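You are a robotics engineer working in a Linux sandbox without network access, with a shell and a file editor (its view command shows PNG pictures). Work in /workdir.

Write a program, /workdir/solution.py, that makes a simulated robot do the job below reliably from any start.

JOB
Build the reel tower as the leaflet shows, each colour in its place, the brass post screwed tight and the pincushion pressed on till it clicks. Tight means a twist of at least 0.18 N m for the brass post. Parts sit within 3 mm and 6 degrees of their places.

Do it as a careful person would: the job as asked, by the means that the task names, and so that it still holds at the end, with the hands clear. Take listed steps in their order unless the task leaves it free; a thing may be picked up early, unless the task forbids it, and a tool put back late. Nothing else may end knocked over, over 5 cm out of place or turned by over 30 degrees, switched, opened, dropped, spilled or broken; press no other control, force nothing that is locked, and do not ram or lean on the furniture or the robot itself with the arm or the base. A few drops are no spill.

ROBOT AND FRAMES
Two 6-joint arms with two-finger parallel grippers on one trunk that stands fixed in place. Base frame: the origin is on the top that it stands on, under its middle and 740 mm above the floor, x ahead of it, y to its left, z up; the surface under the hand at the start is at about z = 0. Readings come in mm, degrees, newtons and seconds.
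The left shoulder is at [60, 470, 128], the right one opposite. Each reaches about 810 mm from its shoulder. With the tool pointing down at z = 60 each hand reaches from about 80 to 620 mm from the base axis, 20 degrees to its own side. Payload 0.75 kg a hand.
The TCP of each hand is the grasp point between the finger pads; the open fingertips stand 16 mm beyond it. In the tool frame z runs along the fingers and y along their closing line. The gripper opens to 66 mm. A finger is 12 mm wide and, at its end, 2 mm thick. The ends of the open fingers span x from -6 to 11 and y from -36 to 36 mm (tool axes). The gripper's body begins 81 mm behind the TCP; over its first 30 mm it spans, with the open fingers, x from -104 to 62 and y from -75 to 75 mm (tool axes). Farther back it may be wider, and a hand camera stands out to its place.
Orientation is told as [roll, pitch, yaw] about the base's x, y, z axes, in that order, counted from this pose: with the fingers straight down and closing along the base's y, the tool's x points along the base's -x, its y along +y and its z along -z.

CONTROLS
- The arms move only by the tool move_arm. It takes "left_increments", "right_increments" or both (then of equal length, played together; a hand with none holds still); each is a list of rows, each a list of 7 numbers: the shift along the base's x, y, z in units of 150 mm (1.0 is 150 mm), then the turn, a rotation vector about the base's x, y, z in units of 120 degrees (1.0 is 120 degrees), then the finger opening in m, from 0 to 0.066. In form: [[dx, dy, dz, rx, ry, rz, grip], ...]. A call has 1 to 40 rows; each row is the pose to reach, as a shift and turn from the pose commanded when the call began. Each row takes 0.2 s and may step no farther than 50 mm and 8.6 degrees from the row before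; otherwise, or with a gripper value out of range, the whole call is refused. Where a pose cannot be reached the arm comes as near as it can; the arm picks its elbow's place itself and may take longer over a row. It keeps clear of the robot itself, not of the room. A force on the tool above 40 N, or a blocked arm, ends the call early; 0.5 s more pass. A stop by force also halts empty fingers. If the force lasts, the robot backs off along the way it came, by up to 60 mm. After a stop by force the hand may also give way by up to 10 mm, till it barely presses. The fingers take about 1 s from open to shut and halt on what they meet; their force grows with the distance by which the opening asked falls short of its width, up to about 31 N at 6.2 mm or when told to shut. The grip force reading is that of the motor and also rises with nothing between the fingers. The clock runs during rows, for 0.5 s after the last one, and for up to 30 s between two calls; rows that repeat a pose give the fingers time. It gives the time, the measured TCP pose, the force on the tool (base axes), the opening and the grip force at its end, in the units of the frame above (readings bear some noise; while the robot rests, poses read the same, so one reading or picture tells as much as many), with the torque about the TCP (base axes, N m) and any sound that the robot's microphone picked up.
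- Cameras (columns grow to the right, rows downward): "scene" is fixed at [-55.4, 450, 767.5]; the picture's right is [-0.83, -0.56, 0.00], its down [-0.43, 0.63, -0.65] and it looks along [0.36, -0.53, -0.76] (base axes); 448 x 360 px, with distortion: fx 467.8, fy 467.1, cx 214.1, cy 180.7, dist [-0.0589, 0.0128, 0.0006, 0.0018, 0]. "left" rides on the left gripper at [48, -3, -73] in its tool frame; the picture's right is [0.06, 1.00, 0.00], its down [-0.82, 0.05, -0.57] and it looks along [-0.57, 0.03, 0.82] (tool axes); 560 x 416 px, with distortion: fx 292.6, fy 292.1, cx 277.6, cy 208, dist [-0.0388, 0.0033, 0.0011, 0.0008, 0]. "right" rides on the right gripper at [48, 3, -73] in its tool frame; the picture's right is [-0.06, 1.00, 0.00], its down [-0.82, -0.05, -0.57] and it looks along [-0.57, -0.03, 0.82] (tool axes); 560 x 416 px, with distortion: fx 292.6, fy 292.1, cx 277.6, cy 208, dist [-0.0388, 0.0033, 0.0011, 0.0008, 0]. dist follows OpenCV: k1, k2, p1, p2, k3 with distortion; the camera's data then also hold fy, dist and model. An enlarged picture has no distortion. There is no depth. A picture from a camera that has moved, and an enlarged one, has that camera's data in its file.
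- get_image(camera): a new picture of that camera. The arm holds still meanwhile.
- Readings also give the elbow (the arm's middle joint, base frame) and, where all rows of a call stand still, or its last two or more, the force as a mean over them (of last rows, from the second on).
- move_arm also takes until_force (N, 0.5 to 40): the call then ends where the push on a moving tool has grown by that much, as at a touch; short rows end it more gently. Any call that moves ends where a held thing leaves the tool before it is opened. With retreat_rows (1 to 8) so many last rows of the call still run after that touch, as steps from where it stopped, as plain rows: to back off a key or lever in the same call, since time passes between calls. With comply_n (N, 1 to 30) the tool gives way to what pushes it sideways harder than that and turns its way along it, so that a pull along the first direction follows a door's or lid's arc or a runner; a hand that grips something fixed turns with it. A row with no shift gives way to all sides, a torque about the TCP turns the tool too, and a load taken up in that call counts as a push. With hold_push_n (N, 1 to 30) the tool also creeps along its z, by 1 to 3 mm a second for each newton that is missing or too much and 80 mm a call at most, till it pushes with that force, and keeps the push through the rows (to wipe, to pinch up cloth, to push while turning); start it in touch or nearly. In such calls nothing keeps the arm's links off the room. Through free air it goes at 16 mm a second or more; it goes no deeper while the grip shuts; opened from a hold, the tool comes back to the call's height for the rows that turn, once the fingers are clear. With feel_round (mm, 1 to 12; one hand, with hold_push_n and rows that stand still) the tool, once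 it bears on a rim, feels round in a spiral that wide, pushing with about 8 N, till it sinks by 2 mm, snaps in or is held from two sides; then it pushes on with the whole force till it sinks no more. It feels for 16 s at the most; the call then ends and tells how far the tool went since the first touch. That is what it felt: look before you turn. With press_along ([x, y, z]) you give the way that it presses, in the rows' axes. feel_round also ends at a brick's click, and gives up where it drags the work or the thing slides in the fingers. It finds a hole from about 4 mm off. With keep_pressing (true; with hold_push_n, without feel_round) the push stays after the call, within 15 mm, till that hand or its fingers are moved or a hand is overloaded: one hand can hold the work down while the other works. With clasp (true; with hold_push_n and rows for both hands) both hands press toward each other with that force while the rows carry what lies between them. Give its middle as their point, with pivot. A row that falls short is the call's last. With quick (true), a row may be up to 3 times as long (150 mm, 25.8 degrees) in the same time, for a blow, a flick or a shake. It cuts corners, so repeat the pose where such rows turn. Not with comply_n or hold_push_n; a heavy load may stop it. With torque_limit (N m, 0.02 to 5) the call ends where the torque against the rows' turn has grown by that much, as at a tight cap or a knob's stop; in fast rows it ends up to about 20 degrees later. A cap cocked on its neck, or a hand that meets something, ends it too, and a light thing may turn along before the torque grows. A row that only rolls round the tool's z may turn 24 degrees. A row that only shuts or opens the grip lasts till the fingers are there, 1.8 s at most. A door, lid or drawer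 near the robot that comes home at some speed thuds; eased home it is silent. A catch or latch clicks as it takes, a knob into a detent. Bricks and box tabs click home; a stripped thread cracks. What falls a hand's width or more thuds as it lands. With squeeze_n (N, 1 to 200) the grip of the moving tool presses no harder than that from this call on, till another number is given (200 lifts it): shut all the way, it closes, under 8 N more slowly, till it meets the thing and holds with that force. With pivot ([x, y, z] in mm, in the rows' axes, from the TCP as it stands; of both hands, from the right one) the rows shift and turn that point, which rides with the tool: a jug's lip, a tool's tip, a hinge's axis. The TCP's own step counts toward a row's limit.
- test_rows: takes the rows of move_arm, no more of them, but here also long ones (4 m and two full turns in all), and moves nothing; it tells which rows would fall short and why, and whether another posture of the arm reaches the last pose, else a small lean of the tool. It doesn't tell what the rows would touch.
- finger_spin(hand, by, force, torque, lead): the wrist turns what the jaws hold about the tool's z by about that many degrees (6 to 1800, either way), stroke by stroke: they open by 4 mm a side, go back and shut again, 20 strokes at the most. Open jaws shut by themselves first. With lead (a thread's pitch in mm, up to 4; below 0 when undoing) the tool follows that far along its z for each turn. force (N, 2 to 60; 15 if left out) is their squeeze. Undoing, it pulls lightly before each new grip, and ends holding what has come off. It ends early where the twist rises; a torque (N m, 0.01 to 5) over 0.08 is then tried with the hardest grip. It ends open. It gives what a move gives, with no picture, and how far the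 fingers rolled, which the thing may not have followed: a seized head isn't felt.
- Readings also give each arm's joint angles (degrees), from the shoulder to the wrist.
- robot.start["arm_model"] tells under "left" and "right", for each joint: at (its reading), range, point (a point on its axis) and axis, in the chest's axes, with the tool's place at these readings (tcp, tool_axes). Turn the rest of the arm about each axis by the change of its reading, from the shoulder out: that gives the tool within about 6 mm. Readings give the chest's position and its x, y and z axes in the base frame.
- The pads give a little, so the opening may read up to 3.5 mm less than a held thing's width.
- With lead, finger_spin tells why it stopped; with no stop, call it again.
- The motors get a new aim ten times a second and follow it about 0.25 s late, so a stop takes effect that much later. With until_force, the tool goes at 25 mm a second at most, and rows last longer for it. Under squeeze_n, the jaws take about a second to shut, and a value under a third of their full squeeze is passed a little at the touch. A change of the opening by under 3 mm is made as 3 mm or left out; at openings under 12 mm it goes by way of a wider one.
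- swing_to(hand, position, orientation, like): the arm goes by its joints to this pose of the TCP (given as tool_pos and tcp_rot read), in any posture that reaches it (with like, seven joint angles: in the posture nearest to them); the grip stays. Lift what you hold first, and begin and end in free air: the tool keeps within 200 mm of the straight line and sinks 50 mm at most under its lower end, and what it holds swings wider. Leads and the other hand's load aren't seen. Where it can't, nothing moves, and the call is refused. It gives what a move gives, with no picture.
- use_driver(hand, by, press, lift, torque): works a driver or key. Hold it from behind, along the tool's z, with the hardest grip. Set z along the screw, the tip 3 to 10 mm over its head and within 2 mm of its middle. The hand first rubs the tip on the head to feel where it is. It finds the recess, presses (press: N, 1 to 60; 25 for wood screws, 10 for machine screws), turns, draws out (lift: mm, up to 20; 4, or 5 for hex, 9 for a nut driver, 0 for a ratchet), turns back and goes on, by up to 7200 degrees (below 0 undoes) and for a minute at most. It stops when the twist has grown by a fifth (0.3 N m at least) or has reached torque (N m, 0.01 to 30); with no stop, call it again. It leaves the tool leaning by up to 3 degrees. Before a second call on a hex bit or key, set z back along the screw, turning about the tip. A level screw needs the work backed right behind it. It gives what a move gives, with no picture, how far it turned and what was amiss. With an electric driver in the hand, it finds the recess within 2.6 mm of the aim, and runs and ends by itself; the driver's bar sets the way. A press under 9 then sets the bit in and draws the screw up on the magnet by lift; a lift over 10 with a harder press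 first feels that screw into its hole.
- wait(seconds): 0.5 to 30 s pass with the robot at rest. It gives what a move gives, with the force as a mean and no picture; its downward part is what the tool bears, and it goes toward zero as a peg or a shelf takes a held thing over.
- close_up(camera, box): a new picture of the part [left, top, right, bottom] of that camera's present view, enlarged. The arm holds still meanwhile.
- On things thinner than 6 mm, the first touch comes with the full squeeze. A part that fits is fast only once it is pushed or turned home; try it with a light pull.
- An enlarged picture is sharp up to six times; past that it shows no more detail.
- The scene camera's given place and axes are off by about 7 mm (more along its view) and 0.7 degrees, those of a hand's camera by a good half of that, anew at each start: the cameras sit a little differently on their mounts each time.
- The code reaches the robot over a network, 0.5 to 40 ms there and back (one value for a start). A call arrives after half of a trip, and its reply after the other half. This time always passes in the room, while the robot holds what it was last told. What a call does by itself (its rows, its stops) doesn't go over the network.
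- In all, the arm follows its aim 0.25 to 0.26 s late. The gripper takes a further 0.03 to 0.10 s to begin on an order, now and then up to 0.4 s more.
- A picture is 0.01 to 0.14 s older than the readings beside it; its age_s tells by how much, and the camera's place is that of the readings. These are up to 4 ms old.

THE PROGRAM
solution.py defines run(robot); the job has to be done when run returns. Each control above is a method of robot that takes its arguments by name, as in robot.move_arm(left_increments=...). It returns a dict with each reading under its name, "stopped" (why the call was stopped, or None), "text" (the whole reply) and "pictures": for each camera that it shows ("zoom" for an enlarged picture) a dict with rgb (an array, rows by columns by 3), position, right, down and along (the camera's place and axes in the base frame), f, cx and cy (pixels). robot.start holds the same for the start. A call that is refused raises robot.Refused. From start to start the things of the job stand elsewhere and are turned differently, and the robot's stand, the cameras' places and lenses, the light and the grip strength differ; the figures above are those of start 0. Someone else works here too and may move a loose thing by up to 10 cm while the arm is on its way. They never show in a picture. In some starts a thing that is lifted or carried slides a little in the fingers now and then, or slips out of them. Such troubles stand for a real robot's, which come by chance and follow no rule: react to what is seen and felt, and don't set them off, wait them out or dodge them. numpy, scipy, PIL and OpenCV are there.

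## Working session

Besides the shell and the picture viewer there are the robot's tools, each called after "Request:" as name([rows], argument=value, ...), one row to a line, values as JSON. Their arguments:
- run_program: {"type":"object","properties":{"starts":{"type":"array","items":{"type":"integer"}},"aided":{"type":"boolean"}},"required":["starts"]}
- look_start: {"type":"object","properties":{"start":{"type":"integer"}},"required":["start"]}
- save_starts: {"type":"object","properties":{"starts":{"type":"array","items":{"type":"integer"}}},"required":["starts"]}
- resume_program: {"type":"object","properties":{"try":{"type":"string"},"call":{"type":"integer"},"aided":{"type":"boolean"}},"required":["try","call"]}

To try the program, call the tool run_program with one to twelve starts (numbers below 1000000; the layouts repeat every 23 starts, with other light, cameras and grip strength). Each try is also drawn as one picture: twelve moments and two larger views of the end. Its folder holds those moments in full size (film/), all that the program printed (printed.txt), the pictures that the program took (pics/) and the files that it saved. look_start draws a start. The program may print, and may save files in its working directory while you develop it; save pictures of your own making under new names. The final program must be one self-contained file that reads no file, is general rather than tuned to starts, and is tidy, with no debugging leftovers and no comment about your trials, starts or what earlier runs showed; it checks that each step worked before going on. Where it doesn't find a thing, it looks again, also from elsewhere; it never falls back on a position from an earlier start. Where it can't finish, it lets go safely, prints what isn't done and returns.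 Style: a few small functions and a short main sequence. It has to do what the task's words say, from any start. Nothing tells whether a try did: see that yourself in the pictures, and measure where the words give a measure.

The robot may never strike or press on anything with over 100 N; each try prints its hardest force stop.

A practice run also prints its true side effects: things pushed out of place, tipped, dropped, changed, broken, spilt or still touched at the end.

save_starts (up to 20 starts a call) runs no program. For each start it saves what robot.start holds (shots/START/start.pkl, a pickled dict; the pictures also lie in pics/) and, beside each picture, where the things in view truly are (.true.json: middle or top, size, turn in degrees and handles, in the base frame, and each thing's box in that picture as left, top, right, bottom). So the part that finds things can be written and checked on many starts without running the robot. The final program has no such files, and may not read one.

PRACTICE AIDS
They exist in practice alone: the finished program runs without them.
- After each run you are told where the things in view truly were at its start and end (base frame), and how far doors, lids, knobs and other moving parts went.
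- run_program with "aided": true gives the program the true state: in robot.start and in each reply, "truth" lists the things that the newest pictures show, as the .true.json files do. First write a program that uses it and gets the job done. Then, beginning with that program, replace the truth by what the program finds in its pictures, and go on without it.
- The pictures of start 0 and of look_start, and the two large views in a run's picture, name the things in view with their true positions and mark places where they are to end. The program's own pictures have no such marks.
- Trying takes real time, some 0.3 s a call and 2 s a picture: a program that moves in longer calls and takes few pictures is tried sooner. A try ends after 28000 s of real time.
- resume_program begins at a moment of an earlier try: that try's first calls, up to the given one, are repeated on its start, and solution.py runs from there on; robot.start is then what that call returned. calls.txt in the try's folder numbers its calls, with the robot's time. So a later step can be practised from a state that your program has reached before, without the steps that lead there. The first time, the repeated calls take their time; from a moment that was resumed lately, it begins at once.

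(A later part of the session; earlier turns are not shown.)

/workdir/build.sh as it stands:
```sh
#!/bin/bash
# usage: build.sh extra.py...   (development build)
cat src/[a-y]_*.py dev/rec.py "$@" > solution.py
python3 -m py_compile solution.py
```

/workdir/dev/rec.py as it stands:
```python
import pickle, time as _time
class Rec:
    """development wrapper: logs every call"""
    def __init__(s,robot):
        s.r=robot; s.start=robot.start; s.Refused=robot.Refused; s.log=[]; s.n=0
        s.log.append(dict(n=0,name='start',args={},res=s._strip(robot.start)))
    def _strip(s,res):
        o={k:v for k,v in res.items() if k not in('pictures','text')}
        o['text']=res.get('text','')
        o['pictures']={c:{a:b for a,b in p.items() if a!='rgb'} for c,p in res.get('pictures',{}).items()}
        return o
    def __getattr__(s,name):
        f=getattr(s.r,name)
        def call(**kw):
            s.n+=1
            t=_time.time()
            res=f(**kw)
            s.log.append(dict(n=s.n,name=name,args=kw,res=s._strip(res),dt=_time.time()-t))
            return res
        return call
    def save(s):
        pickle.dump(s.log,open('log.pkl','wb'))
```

```bash
cd /workdir && cat src/h_main.py && cat dev/common.py
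```

```text
# ------------------------------------------------------------------ building

FOOT_COLOURS, TIER_COLOURS = ("yellow", "orange", "red", "blue", "green"), ("pink", "purple", "white")
EASY, AWKWARD = 30., 48.  # a plan's cost from which it is worth one more grip, and two more, to avoid it
REGRIP = 12.  # the cost of one more grip
MOST_TRIES = 9


def pegs_and_reels(bench, base, holes, colours, depth):
    """The leaflet's two steps for the holes of the foot or the tier."""
    pegs, reels = [], []
    for hole, colour in sorted(zip(holes, colours), key=lambda pair: pair[0][1]):
        peg = bench.add(f"peg for the {colour} reel", PEG, "walnut")
        pegs.append(Seat(peg, base, pose(hole - depth * Z), depth))
        reels.append(Seat(bench.add(f"{colour} reel", REEL, colour), peg, pose(depth * Z), 62 - depth, landmark=base))
    return [pegs, reels]


def leaflet_steps(bench):
    """The seats of each step of the leaflet."""
    column, tier = bench.add("column", COLUMN, "wood"), bench.add("tier", TIER, "wood")
    post, cushion = bench.add("brass post", POST, "brass"), bench.add("pincushion", CUSHION, "velvet")
    upper = pegs_and_reels(bench, tier, TIER_HOLES + 14 * Z, TIER_COLOURS, 11)  # listed first, they get the nearest pegs
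    return [*pegs_and_reels(bench, bench.foot, FOOT_HOLES, FOOT_COLOURS, 14),
            [Seat(column, bench.foot, pose(-13 * Z), 13)],
            [Seat(tier, column, pose(88 * Z), 13.5, lead=13.5, landmark=bench.foot)],
            [Seat(post, column, pose(102 * Z), 13, snug=5, landmark=tier)],
            *upper,
            [Seat(cushion, post, pose(52 * Z), 8, snug=2.5)]]


def free_places(bench, arm, part, lying):
    """Poses on the mat in which an arm can leave a part, the roomiest and handiest first."""
    points, ranked, chosen = bench.obstacles(part), [], []
    spots = box_corners(*(np.arange(low + 40, high - 39, 30) for low, high in MAT.T), [-FOOT_HEIGHT])
    for place, skew in itertools.product(moved(bench.foot.frame, spots), (35, -35) if lying else [0]):
        outward = bearing(place - arm.shoulder)
        rotation = turn((outward + skew) * Z) @ turn(-90 * lying * Y)
        frame = pose(place - (rotation @ part.kind.middle) * [1, 1, 0] - (part.kind.shape.corners @ rotation[2]).min() * Z, rotation)
        taken = np.r_[moved(frame, part.kind.shape.corners[::9]), [place + 70 * rotation[:, 2]]]
        room = KDTree(taken[:, :2]).query(points[:, :2], distance_upper_bound=90)[0].clip(0, 90).min()
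        joints = arm.joints_for(tilted(place + 70 * Z, outward))
        if room > 15 and joints is not None:
            ranked.append((bench.awkwardness(joints) - room / 7 + max(place[1], 0) / 25, frame))
    for _, frame in sorted(ranked, key=lambda pair: pair[0]):
        chosen += [frame] * all(length(frame - other) > 45 for other in chosen)
    return chosen


def spare_seats(bench, part, lying=False):
    """Where to put a part for a new grip: on the mat or, to stand a peg, in a free hole of the rack."""
    if part.kind is PEG and not lying:
        seats = [Seat(part, bench.rack, pose(hole), 12.5) for hole in RACK_HOLES if bench.rack.frame is not None]
        return [seat for seat in seats if length(bench.obstacles(part) - moved(seat.frame, 40 * Z), axis=1).min() > 15]
    frames = free_places(bench, bench.right, part, lying)[:7] + free_places(bench, bench.left, part, lying)[:4]
    return [Seat(part, bench.foot, inverse(bench.foot.frame) @ frame) for frame in frames]


def upright_plan(bench, seat):
    """The way straight to the seat or, where that is awkward, to a place where the part stands for a new grip."""
    best = bench.plan(seat, FITTING_GRIPS.get(seat.part.kind))
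    for spare in spare_seats(bench, seat.part) if best.cost > EASY else []:
        if best.cost > EASY:
            plan = bench.plan(spare)
            best = cheapest([best, dataclasses.replace(plan, cost=plan.cost + REGRIP)])
    return best


def choose_plan(bench, seat):
    """The next move for a part; one that lies where it cannot well be stood up is first laid somewhere else."""
    part, best = seat.part, upright_plan(bench, seat)
    for spare in spare_seats(bench, part, lying=True) if part.lying and best.cost > AWKWARD else []:
        if best.cost > AWKWARD and (plan := bench.plan(spare)).cost < best.cost:
            before, part.frame = part.frame, plan.goal
            plan.cost += upright_plan(bench, seat).cost
            best, part.frame = cheapest([best, plan]), before
    return best


def put_aside(bench, arm, seat, goal):
    seat.part.frame = enter(bench, arm, seat, goal)
    let_go(arm)


def fit_part(bench, seat):
    """Puts a part in its seat and checks it there, or only puts it aside where it needs another grip."""
    part = seat.part
    locate(bench, part)
    started = seat.started
    for bench.gape in GAPES:
        plan = choose_plan(bench, seat)
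        note("plan", "started" if started else "", part, plan)  # dev
        if plan.cost < np.inf:
            break
    else:
        part.forget()
        raise Trouble(f"no hand can get at the {part.name}")
    arm = plan.arm
    bench.tried.append(plan.start @ plan.grip)
    grasp(bench, plan)
    goal = seat.turned_like(part.frame)
    if started:
        slides_home(arm, seat, goal)
    else:
        arm.rise(LIFT)
        if part.kind is CUSHION:  # its outline is hard to make out over the tower
            look_at_load(bench, arm, [arm.look(load_corners(arm))])
        if plan.seat is not seat:
            return put_aside(bench, arm, plan.seat, plan.goal)
        arm.heard = ""
        goal = enter(bench, arm, seat, plan.goal)
    if part.kind is POST:
        screw_tight(arm, goal)
    part.frame = goal
    let_go(arm)
    look_back(bench, arm, part)
    if part.kind is CUSHION and seat.started:
        click_on(bench, arm, part)
    elif not seat.has_part(4.5 if started else 2.5):
        raise Trouble(f"the {part.name} is not home")
    part.frame, part.loose, bench.tried = seat.frame, False, []


def lay_down(bench, arm):
    """Puts the load on a free place: upright if the hand can do that, else on its side, else from straight above."""
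    part = arm.held
    for lying in [False, True][:1 + bool(part.kind.lying_grips)]:
        plan = cheapest(bench.plan_with_load(arm, seat, 0) for seat in spare_seats(bench, part, lying))
        if plan.cost < 2 * EASY and arm.holding:
            with contextlib.suppress(Trouble):
                put_aside(bench, arm, plan.seat, plan.goal)
        if not arm.holding:
            return
    points = np.r_[moved(arm.in_hand, part.kind.shape.corners), hand_shape(round(arm.width)).corners]
    underside = [*moved(arm.in_hand, part.kind.middle)[:2], points[:, 2].max()]
    for spare in spare_seats(bench, dataclasses.replace(part, kind=REEL)):
        tool = tilted(spare.frame[:3, 3], bearing(spare.frame[:3, 3] - arm.shoulder)) @ inverse(pose(underside))
        with contextlib.suppress(Trouble):
            bench.travel(arm, shifted(tool, 40 * Z))
            return arm.glide(tool, push=0)


def recover(bench, seat):
    """Gets the hands empty after a mishap, and notes where to look for what they held."""
    for arm in bench.arms:
        part = arm.held
        if part is None:
            continue
        with contextlib.suppress(Trouble):
            arm.grip(0)
            part.frame = arm.load
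            if arm.holding and not (part is seat.part and seat.started):
                arm.rise(25)
                lay_down(bench, arm)
        if arm.held:
            part.frame, holding = arm.load, arm.holding
            if part is seat.part and length(part.frame[:2, 3] - seat.frame[:2, 3]) < 8:
                part.frame = seat.turned_like(part.frame)
            elif not holding:
                part.forget()
            with contextlib.suppress(Trouble):
                let_go(arm)


def build(bench, steps):
    """Works through the leaflet's steps in their order, trying again after each mishap."""
    for seats in steps:
        while pending := [seat for seat in seats if seat.part.loose]:
            seat = min(pending, key=lambda seat: seat.tries)
            note("step", bench, steps, seat)  # dev
            if seat.tries >= MOST_TRIES:
                raise Trouble(f"the {seat.part.name} cannot be fitted")
            seat.tries += 1
            try:
                fit_part(bench, seat)
            except Trouble as trouble:
                print(f"Trying again: {trouble}.")
                note("TROUBLE", trouble)  # dev
                recover(bench, seat)


def run(robot):
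    bench = Bench(robot)
    steps = leaflet_steps(bench)
    try:
        calibrate(bench)
        survey(bench)
        build(bench, steps)
    except Trouble as trouble:
        print(f"Stopping: {trouble}.")
    for arm in bench.arms * 2:
        with contextlib.suppress(Trouble):
            bench.park(arm)
    undone = [seat.part.name for seats in steps for seat in seats if seat.part.loose]
    print("Not fitted: " + ", ".join(undone) + "." if undone else "The tower is built.")
np.set_printoptions(precision=2,suppress=True,linewidth=200)
import time as _time
SHOTS=[];T0=_time.process_time();ROBOT_=[]
def draw(view,items,s=1,label='',others=()):
    im=cv2.resize(view.rgb.clip(0,255).astype('u1'),None,fx=s,fy=s,interpolation=cv2.INTER_CUBIC)
    for k,(shape,frame) in enumerate(items):
        sc=EdgeScan(view,shape,frame,1,list(others)+items[:k]+items[k+1:])
        ok=(sc.strength*(abs(sc.place)*sc.step<max(.25*sc.scale,.8))).max(1)>.25 if len(sc.pixels) else []
        for p,k in zip(sc.pixels,ok): cv2.circle(im,tuple(((p*s+(s-1)/2)*16).round().astype(int).tolist()),18,(0,255,0) if k else (255,0,255),-1,cv2.LINE_AA,4)
    cv2.putText(im,label,(3,16),0,.55,(0,255,255),2)
    return im
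def shot(view,items=(),label='',others=()):
    SHOTS.append(label);cv2.imwrite(f'v{len(SHOTS):03d}.jpg',draw(view,list(items),1,f'{len(SHOTS)} {label}',others)[...,::-1]);return len(SHOTS)
FOLLOWS=[];FITS=[]
_view_of=Arm.view_of
def _tagged(self,picture):
    v=_view_of(self,picture);v.n=self.robot.n;v.w=self.width;return v
Arm.view_of=_tagged
def out(*a): open('dev.txt','a').write(' '.join(str(x) for x in a)+'\n')
def note(what,*a):
    if what=='follow':
        arm,q,d,free=a;FOLLOWS.append((arm.side,q,d,free,arm.joints.copy(),arm.give.copy(),arm.robot.n))
    elif what=='guess': pass
    elif what=='line_up': out('    line',a[0],round(a[1],1))
    elif what=='refit':
        part,views,others,before,s=a
        FITS.append((len(SHOTS)+1,part.name,[(v.n,v.frame,v.occluders[0][1],v.w) for v in views],before,part.frame,s))
        out(f'   v{shot(views[-1],[(part.kind.shape,part.frame)],part.name,others)}',part.name,f'{s:.2f}',difference(before,part.frame).round(1))
    elif what=='inspect':
        part,views,frame,w=a
        out(f'   v{shot(views[0])},v{shot(views[1],[(part.kind.shape,frame)],part.name)} inspect',part.name,f'{w:.2f}',difference(part.frame,frame).round(1))
    elif what=='found': out('   found',a[0].name,round(a[1],2),a[0].middle.round(),a[0].frame[:3,2])
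    elif what=='plan':
        tag,part,p=a
        out('  plan',tag,part.name,round(p.cost,1),*(() if p.arm is None else (p.arm.side,round(angle_between(p.grip[:3,2],-Z)*np.sign(.01-p.grip[2,0])),p.arm.joints_for(p.start@p.grip).round(),p.arm.joints_for(p.goal@p.grip).round(),'at',part.middle.round(),part.frame[:3,2])))
    elif what=='step':
        B,steps,seat=a;r=B.right.robot
        out('==',seat.part.name,'try',seat.tries,'#',r.n,'t',max(x.reply['clock'] for x in B.arms),'cpu',round(_time.process_time()-T0));checkpoint(B,steps)
    elif what=='foot': out(f'   v{shot(a[0],[(FOOT.shape,a[1])],"foot")} foot',round(a[2],2),a[1][:3,3],a[3])
    elif what=='say': say(*a)
    elif what=='look': out('   v',shot(a[0].look(a[1]),[],a[2]))
    elif what=='calibrated': pass
    elif what=='truth':
        T={}
        for cam in ('scene',a[0].side):
            t=a[0].robot.get_image(camera=cam).get('truth') or []
            T.update({x['name']:x['yaw'] for x in (t['things'] if isinstance(t,dict) else t) if x['name'] in('brass post','tower column','upper tier')})
        out('   truth',a[1],T,a[0].joints[5].round(1))
    else: out(what,*a)
def checkpoint(B,steps):
    parts=[(p.frame,p.last,p.loose) for p in B.parts]
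    arms=[{**a.__dict__,'robot':None,'held':a.held and B.parts.index(a.held),'lens':{**a.lens,'rgb':a.lens['rgb']}} for a in B.arms]
    import gzip;pickle.dump((parts,arms,[s.tries for st in steps for s in st]),gzip.open(f'ck{B.right.robot.n}.pkl','wb',1))
def restore(robot,path):
    import gzip;parts,arms,tries=pickle.load(gzip.open(path,'rb'))
    global Arm
    A=Arm;Arm=lambda *a:A.__new__(A);B=Bench(robot);Arm=A;steps=leaflet_steps(B);B.surveyed=True
    for p,x in zip(B.parts,parts): p.frame,p.last,p.loose=x
    for a,d in zip(B.arms,arms): a.__dict__.update(d);a.robot=robot;a.held=None if a.held is None else B.parts[a.held]
    for s,t in zip([s for st in steps for s in st],tries): s.tries=t
    if robot: robot.n=int(path.split('ck')[-1][:-4])
    return B,steps
def say(arm,tag,r=None):
    r=r or arm.reply;s=arm.side
    out('  ',tag,'#',arm.robot.n,'t',r['clock'],'F',r[s+'_contact_force'],'w',r[s+'_grip_width'],r[s+'_finger_force'],r['stopped'] or '',{k:v for k,v in r.items() if not k.startswith(('left','right','chest')) and k not in('clock','text','pictures','stopped','truth')} or '')
final_run=run
def body(robot): final_run(robot)
def run(robot):
    robot=Rec(robot)
    try: body(robot)
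    except Exception:
        import traceback;out(traceback.format_exc());raise
    finally: robot.save();pickle.dump(FOLLOWS,open('follows.pkl','wb'));pickle.dump(FITS,open('fits.pkl','wb'));out('END cpu',round(_time.process_time()-T0))
```

```bash
cd /workdir && cat src/g_handling.py
```

```text
# ------------------------------------------------------------------ handling

TIGHT, SLIPPING = .29, .24  # N m as the wrist reads it, with its own friction: aimed at, and enough if the fingers slip
PLAY = 3.  # how far the tier can turn with the column in its socket
SCREWING_GRIP = tilted(43 * Z) @ inverse(pose(4 * Z))  # on the post's axis
FITTING_GRIPS = {POST: [SCREWING_GRIP], COLUMN: COLUMN.grips[:3]}  # from the others, the column's turn is not seen


def tenon_contrast(view, frame):
    """How clearly a picture shows the long edges of the column's upper tenon at this pose."""
    across, along = np.meshgrid(np.linspace(4.75, 6.85, 8), np.linspace(-6.5, 6.5, 27))
    total = 0
    for angle, height in itertools.product((60, 180, 300), (88.2, 101.3)):
        points = moved(frame, across[..., None] * heading(angle) + along[..., None] * heading(angle + 90) + height * Z)
        seen = ~view.hidden(points[:, 4], [(COLUMN.shape, frame)]) & view.shows(view.project(points[:, 4]))
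        steps = np.diff(np.log(view.colours(view.project(points)).clip(0) + 20), axis=1)[seen].clip(-.04, .04)
        total += length(steps.sum(0), axis=-1).max()
    return total


def refit(bench, part, views, pivot, spread, reaches, further=()):
    """Corrects a part's pose from pictures, and returns the share of its lines that they bear out."""
    before = part.frame  # dev
    part.frame, support = fit_widely(part.kind.shape, part.frame, views, pivot, spread, reaches, bench.shapes(part), further)
    if part.kind is COLUMN and part.loose and not part.lying:
        contrasts = [tenon_contrast(views[-1], spun(part.frame, angle)) for angle in range(-60, 60)]
        part.frame = spun(part.frame, gaussian_filter1d(contrasts, 1.5, mode="wrap").argmax() - 60)
        note("   tenon", round(max(contrasts), 1), round(np.median(contrasts), 1))  # dev
    note("refit", part, views, bench.shapes(part), before, support)  # dev
    return support


def anchor(bench, arm, views, landmark):
    """Takes the arm's error at this posture and the tower's play from how a landmark appears; tells whether it does."""
    known, play = landmark.frame, {FOOT: [.3, .3, .3], RACK: [.3, .3, 1]}.get(landmark.kind, [.8, .8, 2])
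    seen = refit(bench, landmark, views, pose(landmark.middle), [4, 4, 3, *play], (10, 3, 1.2)) > .45
    correction, landmark.frame = known @ inverse(landmark.frame), known
    if seen:
        arm.drift = correction @ arm.drift
        for view in views:
            view.move(correction)
    return seen


def load_corners(arm):
    """Points around the load, with room for it to have slid."""
    middle = arm.held.kind.middle
    return moved(arm.load, middle + 1.25 * (arm.held.kind.shape.corners - middle))


def look_at_load(bench, arm, views):
    """Measures how the load sits in the fingers, where it may have slid or swung."""
    part, pads = arm.held, arm.tool @ pose(9 * Z)
    part.frame = arm.load
    further = [pads @ pose(rotation=turn(swing * Y)) @ inverse(pads) @ arm.load @ pose(slide * Z)
               for swing in (0, -10, 10, -20, 20, -35, 35, -50, 50) for slide in (0, -7, 7, 14) if swing or slide]
    if refit(bench, part, views, pads, [2, .8, 2, 2.5, 4, 2], (8, 3, 1.2), further) < .4 or not arm.holding:
        raise Trouble(f"the {part.name} is no longer seen in the fingers")
    arm.in_hand = inverse(arm.tool) @ part.frame


def grasp(bench, plan):
    """Looks at a part from close by and grips it."""
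    arm, part = plan.arm, plan.seat.part
    part.frame, tool, arm.span = plan.start, plan.start @ plan.grip, part.kind.width(plan.grip)
    arm.opening = min(arm.span + bench.gape, WIDE_OPEN)
    bench.travel(arm, shifted(tool, -APPROACH * tool[:3, 2]))
    view = arm.look(part.middle + 1.3 * (part.corners - part.middle))
    if refit(bench, part, [view], pose(part.middle), [4, 4, 2.5, 1.5, 1.5, 3], (8, 3, 1.2)) < .5:
        part.forget()
        raise Trouble(f"the {part.name} is not where it was")
    arm.glide(turned_like(part.frame, plan.start, part.kind.step) @ plan.grip, within=1.8)
    arm.grip(0)
    arm.held, arm.in_hand = part, inverse(arm.tool) @ part.frame
    note("say", arm, "gripped")  # dev
    if not arm.holding:
        raise Trouble(f"the fingers missed the {part.name}")


def sighting_pose(bench, arm, tool, mouth):
    """A pose near this one from which the camera sees the mouth past the load."""
    points = bench.obstacles(arm.held)
    view = View(arm.lens, arm.mount(), [(arm.held.kind.shape, arm.in_hand), (fingers(arm.width), np.eye(4))])
    for shift in [0 * X] + [size * way for size in (10, 20, 30, 40) for way in heading(np.arange(0, 360, 45))]:
        near = shifted(tool, shift)
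        rim, joints = moved(inverse(near), mouth + ring(4, 0)), arm.joints_for(near)
        seen = view.shows(view.project(rim), 30).all() and view.hidden(rim).mean() < .4
        if seen and joints is not None and bench.clearance(arm, joints, points, arm.width, True)[0] > 8:
            return near
    return tool


def sight_seat(bench, arm, seat, goal):
    """Brings the load over its seat and measures both; gives the goal as measured."""
    part, base, height = arm.held, seat.base, 13
    for _ in range(4):
        mouth = shifted(goal, (seat.depth + seat.lead) * Z)
        bench.travel(arm, sighting_pose(bench, arm, shifted(mouth, height * Z) @ inverse(arm.in_hand), mouth[:3, 3]))
        part.frame = arm.load
        views = [arm.look(), arm.look(np.r_[load_corners(arm), mouth[:3, 3] + np.r_[ring(12, 0), ring(12, -seat.lead)]])]
        if seat.depth and not anchor(bench, arm, views, seat.landmark or base):
            arm.drift, height = np.eye(4), height + 10
            continue
        look_at_load(bench, arm, views)
        if seat.landmark:
            refit(bench, base, views, base.frame, [.6, .6, .4, .8, .8, 1.5], (3, 1.2))
        wanted, plan = seat.turned_like(part.frame), bench.plan_with_load(arm, seat)
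        if plan.cost == np.inf:
            break
        goal = plan.goal
        if abs(difference(wanted, goal)).max() < 1 and angle_between(part.frame[:3, 2], goal[:3, 2]) < 10:
            return goal
    raise Trouble(f"the {part.name} cannot be lined up with its seat")


def press(arm, goal, push):
    """Pushes the load down to its goal; gives the height that is left."""
    arm.glide(shifted(goal, -Z) @ inverse(arm.in_hand), 7, push=push)
    note("say", arm, f"home {push} left {arm.load[2, 3] - goal[2, 3]:.1f}")  # dev
    return arm.load[2, 3] - goal[2, 3]


def slides_home(arm, seat, goal):
    """Pushes the load lightly down its seat; tells whether it goes as far as it should."""
    lefts = (press(arm, shifted(goal, seat.snug * Z), push) for push in (0, 5, 10))
    return any(left < allowed for left, allowed in zip(lefts, (1.5, 2.5, 4)))


def sinks(arm, mouth):
    """Lowers the load on the mouth of its seat; tells whether it seems to go in."""
    for depth, push in (arm.load[2, 3] - mouth[2] + 6, 0), (2, 7):
        arm.lower_shoulder(depth, push)
        note("say", arm, f"push {push} sunk {mouth[2] - arm.load[2, 3]:.1f} off {(arm.load[:3, 3] - mouth).round(1)}")  # dev
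        if mouth[2] - arm.load[2, 3] > 4:
            return True
    return False


def enter(bench, arm, seat, goal):
    """Brings the load into or onto its seat, after some misses a little off all round; gives the goal as found."""
    gap = 4.
    for offset in [0 * Z] * 3 + list(1.3 * heading(np.arange(5) * 144.)):
        goal = shifted(sight_seat(bench, arm, seat, goal), offset)
        mouth = moved(goal, seat.depth * Z)
        hover = pose(mouth + gap * Z, goal[:3, :3]) @ inverse(arm.in_hand)
        if seat.lead:
            arm.glide(shifted(hover, seat.lead * Z), within=1.8)
        arm.glide(hover, within=3)
        if not seat.depth:
            press(arm, goal, 2)
            return goal
        arm.line_up(mouth, gap, .7)
        if sinks(arm, mouth) and slides_home(arm, seat, goal):
            look_at_load(bench, arm, [arm.look(load_corners(arm))])
            if seat.started:
                return goal
            note("not in", inverse(goal) @ arm.load)  # dev
        note("look", arm, mouth + ring(25, 0), "miss")  # dev
        arm.rise(max(mouth[2] - arm.load[2, 3], 0) + seat.lead + 8)
    raise Trouble(f"the {arm.held.name} does not go in")


def tighten(arm):
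    """Turns on by small steps with the hardest grip; tells whether the twist has come up."""
    arm.grip(0)
    twists = [0]
    while arm.rolled < JOINT_HIGH[5] - 4 and len(twists) < (12 if twists[-1] < .1 else 32):
        twists.append(arm.roll(1.5, .75)[arm.side + "_wrist_torque"] @ -arm.tool[:3, 2])
        note("   twist", round(twists[-1], 2), arm.joints.round(1), arm.width)  # dev
        if np.mean(twists[-2:]) > TIGHT:
            return True
    return np.mean(twists[-5:]) > SLIPPING


def take_back_play(arm):
    """Tightening drags the column and the tier to one end of their play; a light grip turns them back to its middle."""
    arm.relax()
    arm.grip(arm.span + 8)
    note("truth", arm, "before")  # dev
    arm.grip(0, squeeze=12)
    arm.roll(-PLAY, 1.5)
    note("say", arm, f"back {arm.reply[arm.side + '_wrist_torque']}")  # dev
    note("truth", arm, "after")  # dev


def screw_tight(arm, goal):
    """Runs the post down stroke by stroke, with a grip that slips before it can do harm, and tightens it."""
    for _ in range(12):
        arm.grip(0, squeeze=12)
        note("say", arm, f"stroke at {difference(goal @ SCREWING_GRIP, arm.tool)[:3]}")  # dev
        if not arm.holding:
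            break
        stopped = arm.rolled < 140 and arm.roll(145 - arm.rolled, 8, sink=4, torque_limit=.07)["stopped"]
        note("say", arm, f"rolled {arm.rolled:.0f} {arm.reply[arm.side + '_wrist_torque']} {difference(goal @ SCREWING_GRIP, arm.tool)[:3]}")  # dev
        arm.relax()
        if stopped and tighten(arm) and arm.holding:
            return take_back_play(arm)
        arm.relax()
        arm.grip(arm.span + 12)
        arm.roll(-145 - arm.rolled, 23)
        arm.glide(pose(moved(goal, SCREWING_GRIP[:3, 3]), axes(-Z, arm.tool[:3, 1])), within=1.2, push=0)
    raise Trouble(f"the {arm.held.name} does not get tight")


def let_go(arm):
    """Opens the fingers a little, without a push left in the arm, and lifts the hand."""
    if arm.held:
        arm.relax()
        arm.grip(max(arm.width, arm.span - 1) + 14)
        arm.held = None
    arm.rise(25)


def look_back(bench, arm, part):
    """Draws the empty hand back and measures how a part stands."""
    back, expected = shifted(arm.tool, -25 * arm.tool[:3, 2]), part.frame
    if arm.line_path(arm.tool, back):
        arm.glide(back)
    if refit(bench, part, [arm.look(part.corners)], part.frame, [1, 1, 3, 1.5, 1.5, 3], (6, 2, 1)) < .5:
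        part.frame = expected
        raise Trouble(f"the {part.name} is not seen where it was put")


def click_on(bench, arm, part):
    """Presses on a part's top with the fingertips, harder and harder, till the click is heard."""
    points, top = bench.obstacles(part), moved(part.frame, 2 * part.kind.middle)
    tools = [tool for azimuth in range(0, 360, 20) for tool in grips_at(top, azimuth, (4.5, 0, 16), (0, 12, 24))]
    tool = min(tools, key=lambda tool: bench.pose_cost(arm, [tool, shifted(tool, 25 * Z)], points, 8)
               + angle_between(tool[:3, 2], -Z) / 4 + angle_between(tool[:3, 1], arm.tool[:3, 1]) / 10)
    bench.travel(arm, shifted(tool, 20 * Z))
    arm.grip(8)
    arm.glide(shifted(tool, 5 * Z), within=1.8)
    for push in range(10, 41, 5):
        if "snap" not in arm.heard:
            arm.glide(shifted(tool, -3 * Z), 7, push=push)
            note("say", arm, f"press {push} {(arm.tool - tool)[:3, 3].round(1)}")  # dev
    arm.glide(shifted(tool, 25 * Z), push=0)
    if "snap" not in arm.heard:
        raise Trouble(f"the {part.name} does not click")
```

```bash
cd /workdir && cat src/d_arm.py
```

```text
# ------------------------------------------------------------------ arms

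UPPER_ARM, FOREARM, HAND = np.array([60., 0, 300]), 300., 200.
JOINT_LOW = np.array([-100, -40, 14, -168, 12, -168])  # an upper arm that leans back farther can meet the wall
JOINT_HIGH = np.array([120, 66, 170, 168, 122, 168])
PARKED = np.array([0., -20, 80, 0, 110, 0])
FOLDED = 130.  # the bend of the elbow from which the hand comes near the arm's base
WIDE_OPEN = 66.


class Arm:
    """One arm: its kinematics, the errors of its readings and camera, and its moves."""

    def __init__(self, robot, side):
        self.robot, self.side, self.sign = robot, side, 1 if side == "right" else -1
        start = robot.start
        self.shoulder = np.add(start["arm_model"][side]["point"][1], start["chest position"])
        self.errors = np.zeros(15)  # joint offsets, camera mount shift and turn, shoulder shift
        self.drift = np.eye(4)      # what is left of them at the present posture
        self.sightings = []
        # How each joint gives, in degrees: sag for each N m of load, friction, friction for each N m
        self.give = np.array([[0, .14, .1, .55, .4, 0], [.15, .1, .42, .22, .28, .2], [0, .1, 0, 0, 0, 0]]).T
        self.doubt = np.eye(3) * (.4 * self.give[:, None] + .01) ** 2
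        self.lens, self.grey = start["pictures"][side], None
        self.opening = WIDE_OPEN
        self.take_readings(start, np.array(start[side + "_joint angles"])[[0, 1, 3, 4, 5, 6]])
        camera = inverse(self.read_pose) @ self.given_camera(start["pictures"][side])
        self.given_mount = pose([47.7, 2.9 * self.sign, -72.6], camera[:3, :3])
        self.offsets = [self.read_pose[:3, :3] @ (camera - self.given_mount)[:3, 3]]
        self.aim, self.resting = None, True
        self.held, self.in_hand, self.span = None, None, 0
        self.heard = ""

    # Kinematics

    def chain(self, joints):
        """The tool's pose, and each joint's axis and place, for true joint angles."""
        rotation, place, axes_, places = np.eye(3), self.shoulder, [], []
        links = [(self.sign * Z, 0 * X), (Y, UPPER_ARM), (Y, FOREARM * X),
                 (self.sign * X, 0 * X), (Y, 0 * X), (self.sign * X, HAND * X)]
        for (axis, link), angle in zip(links, joints - np.array([0, 0, 90, 0, 0, 0])):
            axes_.append(rotation @ axis)
            places.append(place)
            rotation = rotation @ cv2.Rodrigues(axis * np.radians(angle))[0]
            place = place + rotation @ link
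        return pose(place, rotation[:, ::-1] * [-1, 1, 1]), np.array(axes_), np.array(places)

    def unchain(self, tool):
        """Joint angles that give this pose, elbow up, or None."""
        wrist = tool[:3, 3] - HAND * tool[:3, 2] - self.shoulder
        span, upper = length(wrist), length(UPPER_ARM)
        if not 60 < span < upper + FOREARM - .1:
            return None
        at_shoulder = np.degrees(np.arccos((span ** 2 + upper ** 2 - FOREARM ** 2) / (2 * span * upper)))
        at_elbow = np.degrees(np.arccos((upper ** 2 + FOREARM ** 2 - span ** 2) / (2 * upper * FOREARM)))
        crank = angle_between(UPPER_ARM, Z)
        lift, bend = angle_between(wrist, Z) - at_shoulder - crank, 180 + crank - at_elbow
        forearm = turn(bearing(wrist) * Z) @ turn((lift + bend - 90) * Y)
        rest = forearm.T @ (tool[:3, 2::-1] * [1, 1, -1])
        twist, roll = np.degrees(np.arctan2([rest[1, 0], rest[0, 1]], [-rest[2, 0], rest[0, 2]]))
        return np.array([self.sign * bearing(wrist), lift, bend,
                         self.sign * twist, angle_between(rest[:, 0], X), self.sign * roll])

    def tool_at(self, joints, errors=None):
        """The true pose of the tool at these readings of the joints."""
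        errors = self.errors if errors is None else errors
        return self.drift @ shifted(self.chain(joints + errors[:6])[0], errors[12:])

    def joints_for(self, tool):
        """The readings at which the tool truly has this pose, or None where it is out of reach."""
        joints = self.unchain(shifted(inverse(self.drift) @ tool, -self.errors[12:]))
        if joints is not None:
            joints = joints - self.errors[:6]
            return joints if ((joints > JOINT_LOW) & (joints < JOINT_HIGH)).all() else None

    def mount(self, errors=None):
        return nudged(self.given_mount, (self.errors if errors is None else errors)[6:12])

    @property
    def tool(self):
        return self.tool_at(self.joints)

    @property
    def load(self):
        """The pose of what the fingers hold."""
        return self.tool @ self.in_hand

    @property
    def holding(self):
        return self.held is not None and abs(self.width - self.span + 1.5) < 6 and self.width > 2.5

    @property
    def rolled(self):
        return self.sign * self.joints[5]

    @property
    def parked(self):
        return abs(self.joints - PARKED).max() < 5

    def causes(self, joints, direction, push=0):
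        """What makes each joint give, when it moves in this direction and the tool pushes down so hard."""
        tool, axes_, places = self.chain(joints)
        weights = [(7.8, places[1:3].mean(0), 1), (6.9, places[2:4].mean(0), 2), (8.8, moved(tool, [-10, 0, -110]), 5),
                   ((self.held.kind.weight if self.held else 0) - push, moved(tool, 10 * Z), 5)]
        load = sum(np.einsum("ij,ij->i", np.cross(middle - places, -Z), axes_) * (np.arange(6) <= last) * weight
                   for weight, middle, last in weights) / 1000
        return np.c_[load, -direction, -direction * abs(load)]

    def aim_for(self, joints, direction=np.zeros(6), push=0):
        return self.chain(joints - (self.causes(joints, direction, push) * self.give).sum(1))[0]

    def learn_give(self, joints, direction):
        """Learns from how far a free move has ended off these joint readings."""
        for k, causes in enumerate(self.causes(joints, direction)):
            if abs(direction[k]) > .99 and abs(self.joints[k] - joints[k]) < 1.5:
                gain = self.doubt[k] @ causes / (causes @ self.doubt[k] @ causes + .3 ** 2)
                self.give[k] += gain * (self.joints[k] - joints[k])
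                self.doubt[k] -= np.outer(gain, causes @ self.doubt[k])

    # Readings and pictures

    def take_readings(self, reply, near):
        """Keeps a reply, and works out the joint angles more finely than they are told."""
        self.reply = reply
        self.width = reply[self.side + "_grip_width"]
        angles = Rotation.from_euler("xyz", reply[self.side + "_tcp_rot"], degrees=True)
        self.take_pose(pose(reply[self.side + "_tool_pos"], angles.as_matrix() @ TOOL_DOWN), near)

    def take_pose(self, read_pose, near):
        self.read_pose, joints = read_pose, self.unchain(read_pose)
        self.joints = joints if joints is not None and abs(joints - near).max() < 2 else near

    def call(self, control, **arguments):
        try:
            reply = getattr(self.robot, control)(**arguments)
        except self.robot.Refused as refusal:
            self.aim = None
            raise Trouble(f"the {self.side} arm refused: {refusal}") from refusal
        self.heard += str(reply.get("heard") or "")
        self.resting = control == "wait"
        self.take_readings(reply, np.array(reply[self.side + "_joint angles"])[[0, 1, 3, 4, 5, 6]])
        return reply

    @staticmethod
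    def given_camera(picture):
        rotation = Rotation.from_matrix(np.column_stack([picture[k] for k in ("right", "down", "along")]))
        return pose(picture["position"], rotation.as_matrix())

    def box_around(self, points):
        """The part of the picture that holds these points, or None if that is most of it."""
        view = View(self.lens, self.tool @ self.mount())
        pixels = view.project(points).clip(0, view.size - 1)
        half = view.size / 2 * np.clip(((np.ptp(pixels, axis=0) + 16) / view.size).max(), 1 / 6, 1)
        middle = ((pixels.min(0) + pixels.max(0)) / 2).clip(half, view.size - half)
        return np.r_[middle - half, middle + half].round().astype(int).tolist() if half[0] < .45 * view.size[0] else None

    def look(self, points=None):
        """A picture of the hand's camera: the whole view, or an enlarged part that holds these points."""
        if not self.resting:  # a picture is older than its readings
            self.call("wait", seconds=.5)
        box = None if points is None else self.box_around(points)
        reply = self.robot.close_up(camera=self.side, box=box) if box else self.robot.get_image(camera=self.side)
        return self.view_of(reply["pictures"]["zoom" if box else self.side])

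    def view_of(self, picture):
        """A picture tells the tool's pose more finely than a reply does, but for a steady offset."""
        told = self.given_camera(picture) @ inverse(self.given_mount)
        self.offsets.append(told[:3, 3] - self.reply[self.side + "_tool_pos"])
        self.take_pose(shifted(told, -np.median(self.offsets, 0)), self.joints)
        return View(picture, self.tool @ self.mount(), [(fingers(self.width + 1.3, 1.3), self.tool)], self.grey)

    def misfits(self, errors, foot):
        """How badly these errors of the arm and this pose of the foot explain its sightings."""
        mount = self.mount(errors)
        gaps = [difference(foot, self.tool_at(joints, errors) @ mount @ seen) / [.4, .4, .4, .12, .12, .12]
                for joints, seen in self.sightings]
        return np.r_[np.ravel(gaps), errors / [1, .7, .7, 3, 3, 3, 4, 4, 6, .4, .4, .4, 3, 3, 1]]

    # Moves

    def restate_aim(self):
        """Gives the arm a known aim where it stands, as rows count from the last aim."""
        self.aim = self.aim_for(self.joints)
        angles = Rotation.from_matrix(self.aim[:3, :3] @ TOOL_DOWN).as_euler("xyz", degrees=True)
        self.call("swing_to", hand=self.side, position=self.aim[:3, 3].tolist(), orientation=angles.tolist(),
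                  like=self.reply[self.side + "_joint angles"])

    def rows(self, changes):
        return {self.side + "_increments": [[*(change[:3] / 150), *(change[3:] / 120), self.opening / 1000] for change in changes]}

    def admits(self, tool):
        """Whether the robot, which has its own rule for keeping clear of its base, lets the hand take this pose."""
        joints, bend = self.joints_for(tool), np.eye(6)[2]
        if joints[2] > FOLDED:
            path = [*np.linspace(self.joints, joints - 40 * bend, 20), *np.linspace(joints - 40 * bend, joints + bend, 10)]
            changes = [difference(self.read_pose if self.aim is None else self.aim, self.chain(step)[0]) for step in path]
            with contextlib.suppress(self.robot.Refused):
                return f"{len(path)} (row" not in self.robot.test_rows(**self.rows(changes))["text"]
        return True

    def send(self, changes, **options):
        """One call of rows, each a change from the present aim."""
        reply = self.call("move_arm", **self.rows(changes), **options)
        short = "out of reach" in reply["text"]
        self.aim = None if reply["stopped"] or short or self.aim is None else nudged(self.aim, changes[-1])
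        if short:
            raise Trouble(f"the {self.side} hand falls short")
        return reply

    def follow(self, path, push=None):
        """Goes through joint readings, aiming off for sag and friction; `push` (N) is for moves that touch."""
        if self.aim is None:
            self.restate_aim()
        aims, last = [self.aim], self.joints
        for joints in path:
            direction, last = np.tanh((joints - last) / .05), joints
            change = difference(aims[-1], self.aim_for(joints, direction, push or 0))
            count = int(max(length(change[:3]) / 45, length(change[3:]) / 8.2)) + 1
            aims += [nudged(aims[-1], change * k / count) for k in range(1, count + 1)]
        for first in range(1, len(aims), 20):
            reply = self.send([difference(self.aim, aim) for aim in aims[first:first + 20]])
            if reply["stopped"]:
                raise Trouble(f"the {self.side} arm was stopped: {reply['stopped']}")
        if push is None:
            self.learn_give(last, direction)
            self.aim = self.aim if abs(self.joints - last).max() < 3 else None
        note("follow", self, last, direction, push)  # dev

    def joint_path(self, start, end):
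        change = difference(self.chain(start)[0], self.chain(end)[0])
        count = int(np.ceil(max(length(change[:3]) / 34, length(change[3:]) / 6.5, abs(end - start).max() / 6.5) - .001))
        return [start + (end - start) * k / count for k in range(1, count + 1)]

    def line_path(self, start, end, step=15):
        """Joint readings along a straight line of the tool, or None where it leaves the reach."""
        change = difference(start, end)
        count = int(max(length(change[:3]) / step, length(change[3:]) / 5)) + 1
        path = [self.joints_for(nudged(start, change * k / count)) for k in range(1, count + 1)]
        if all(joints is not None for joints in path) and abs(np.diff(path, axis=0)).max(initial=0) < 40:
            return path

    def glide(self, tool, step=12, within=None, push=None):
        """Takes the tool straight to a pose, and corrects till it is within so many millimetres."""
        path = self.line_path(self.tool, tool, step)
        if path is None:
            raise Trouble(f"the {self.side} hand cannot reach there")
        self.follow(path, push)
        for _ in range(4 if within else 0):
            if length(self.tool[:3, 3] - tool[:3, 3]) > within:
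                self.follow(path[-1:], push)

    def levers(self, point):
        """How a point that rides with the tool moves for a degree of each joint."""
        _, axes_, places = self.chain(self.joints + self.errors[:6])
        return np.cross(np.radians(axes_), point - places)

    def line_up(self, mouth, gap, within):
        """Brings the load's lower end to where lowering the shoulder alone takes it to the mouth.

        Only the wrist is used, as joints at rest are held exactly by their friction.
        """
        for _ in range(10):
            tip = self.load[:3, 3]
            levers = self.levers(tip)
            down = levers[1] / -levers[1, 2]
            slant = levers[3:5] + levers[3:5, 2:] * down
            miss = (mouth - tip - (tip - mouth)[2] * down)[:2]
            note("line_up", miss, (tip - mouth)[2])  # dev
            if length(miss) < within:
                break
            change = np.zeros(6)
            change[3:5] = np.linalg.solve(slant[:, :2].T, miss).clip(-1.5, 1.5)
            change[3:5] *= abs(change[3:5]) * length(slant, axis=1) > .5 * within
            height = (tip + change @ levers - mouth)[2]
            change[1] = (gap - height) / levers[1, 2] * (not .5 * gap < height < 2 * gap)
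            self.follow([self.joints + change])

    def lower_shoulder(self, depth, push):
        """Lowers the tool by the shoulder alone."""
        change = np.eye(6)[1] * depth / -self.levers(self.tool[:3, 3])[1, 2]
        self.follow([self.joints + change * k / 3 for k in (1, 2, 3)], push)

    def rise(self, height):
        """Lifts the tool straight up or, at the end of its reach, by the shoulder alone."""
        if self.line_path(self.tool, above := shifted(self.tool, height * Z)):
            self.glide(above, push=0)
        else:
            self.lower_shoulder(-height, 0)

    def roll(self, angle, step, sink=0, **options):
        """Turns the hand alone about its axis, clockwise from behind, while it aims so far down."""
        if self.aim is None:
            self.restate_aim()
        count = int(np.ceil(abs(angle) / step))
        return self.send([np.r_[-sink * min(k / 4, 1) * Z, self.aim[:3, 2] * angle * k / count] for k in range(1, count + 1)], **options)

    def relax(self):
        self.follow([self.joints], push=0)

    def grip(self, opening, squeeze=200):
        self.opening = float(np.clip(opening, 0, WIDE_OPEN))
        self.send([np.zeros(6)], squeeze_n=squeeze)
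```

```bash
cd /workdir && ./build.sh dev/common.py && cp -r src bak/src_032 && wc -l solution.py
```

```text
2064 solution.py
```

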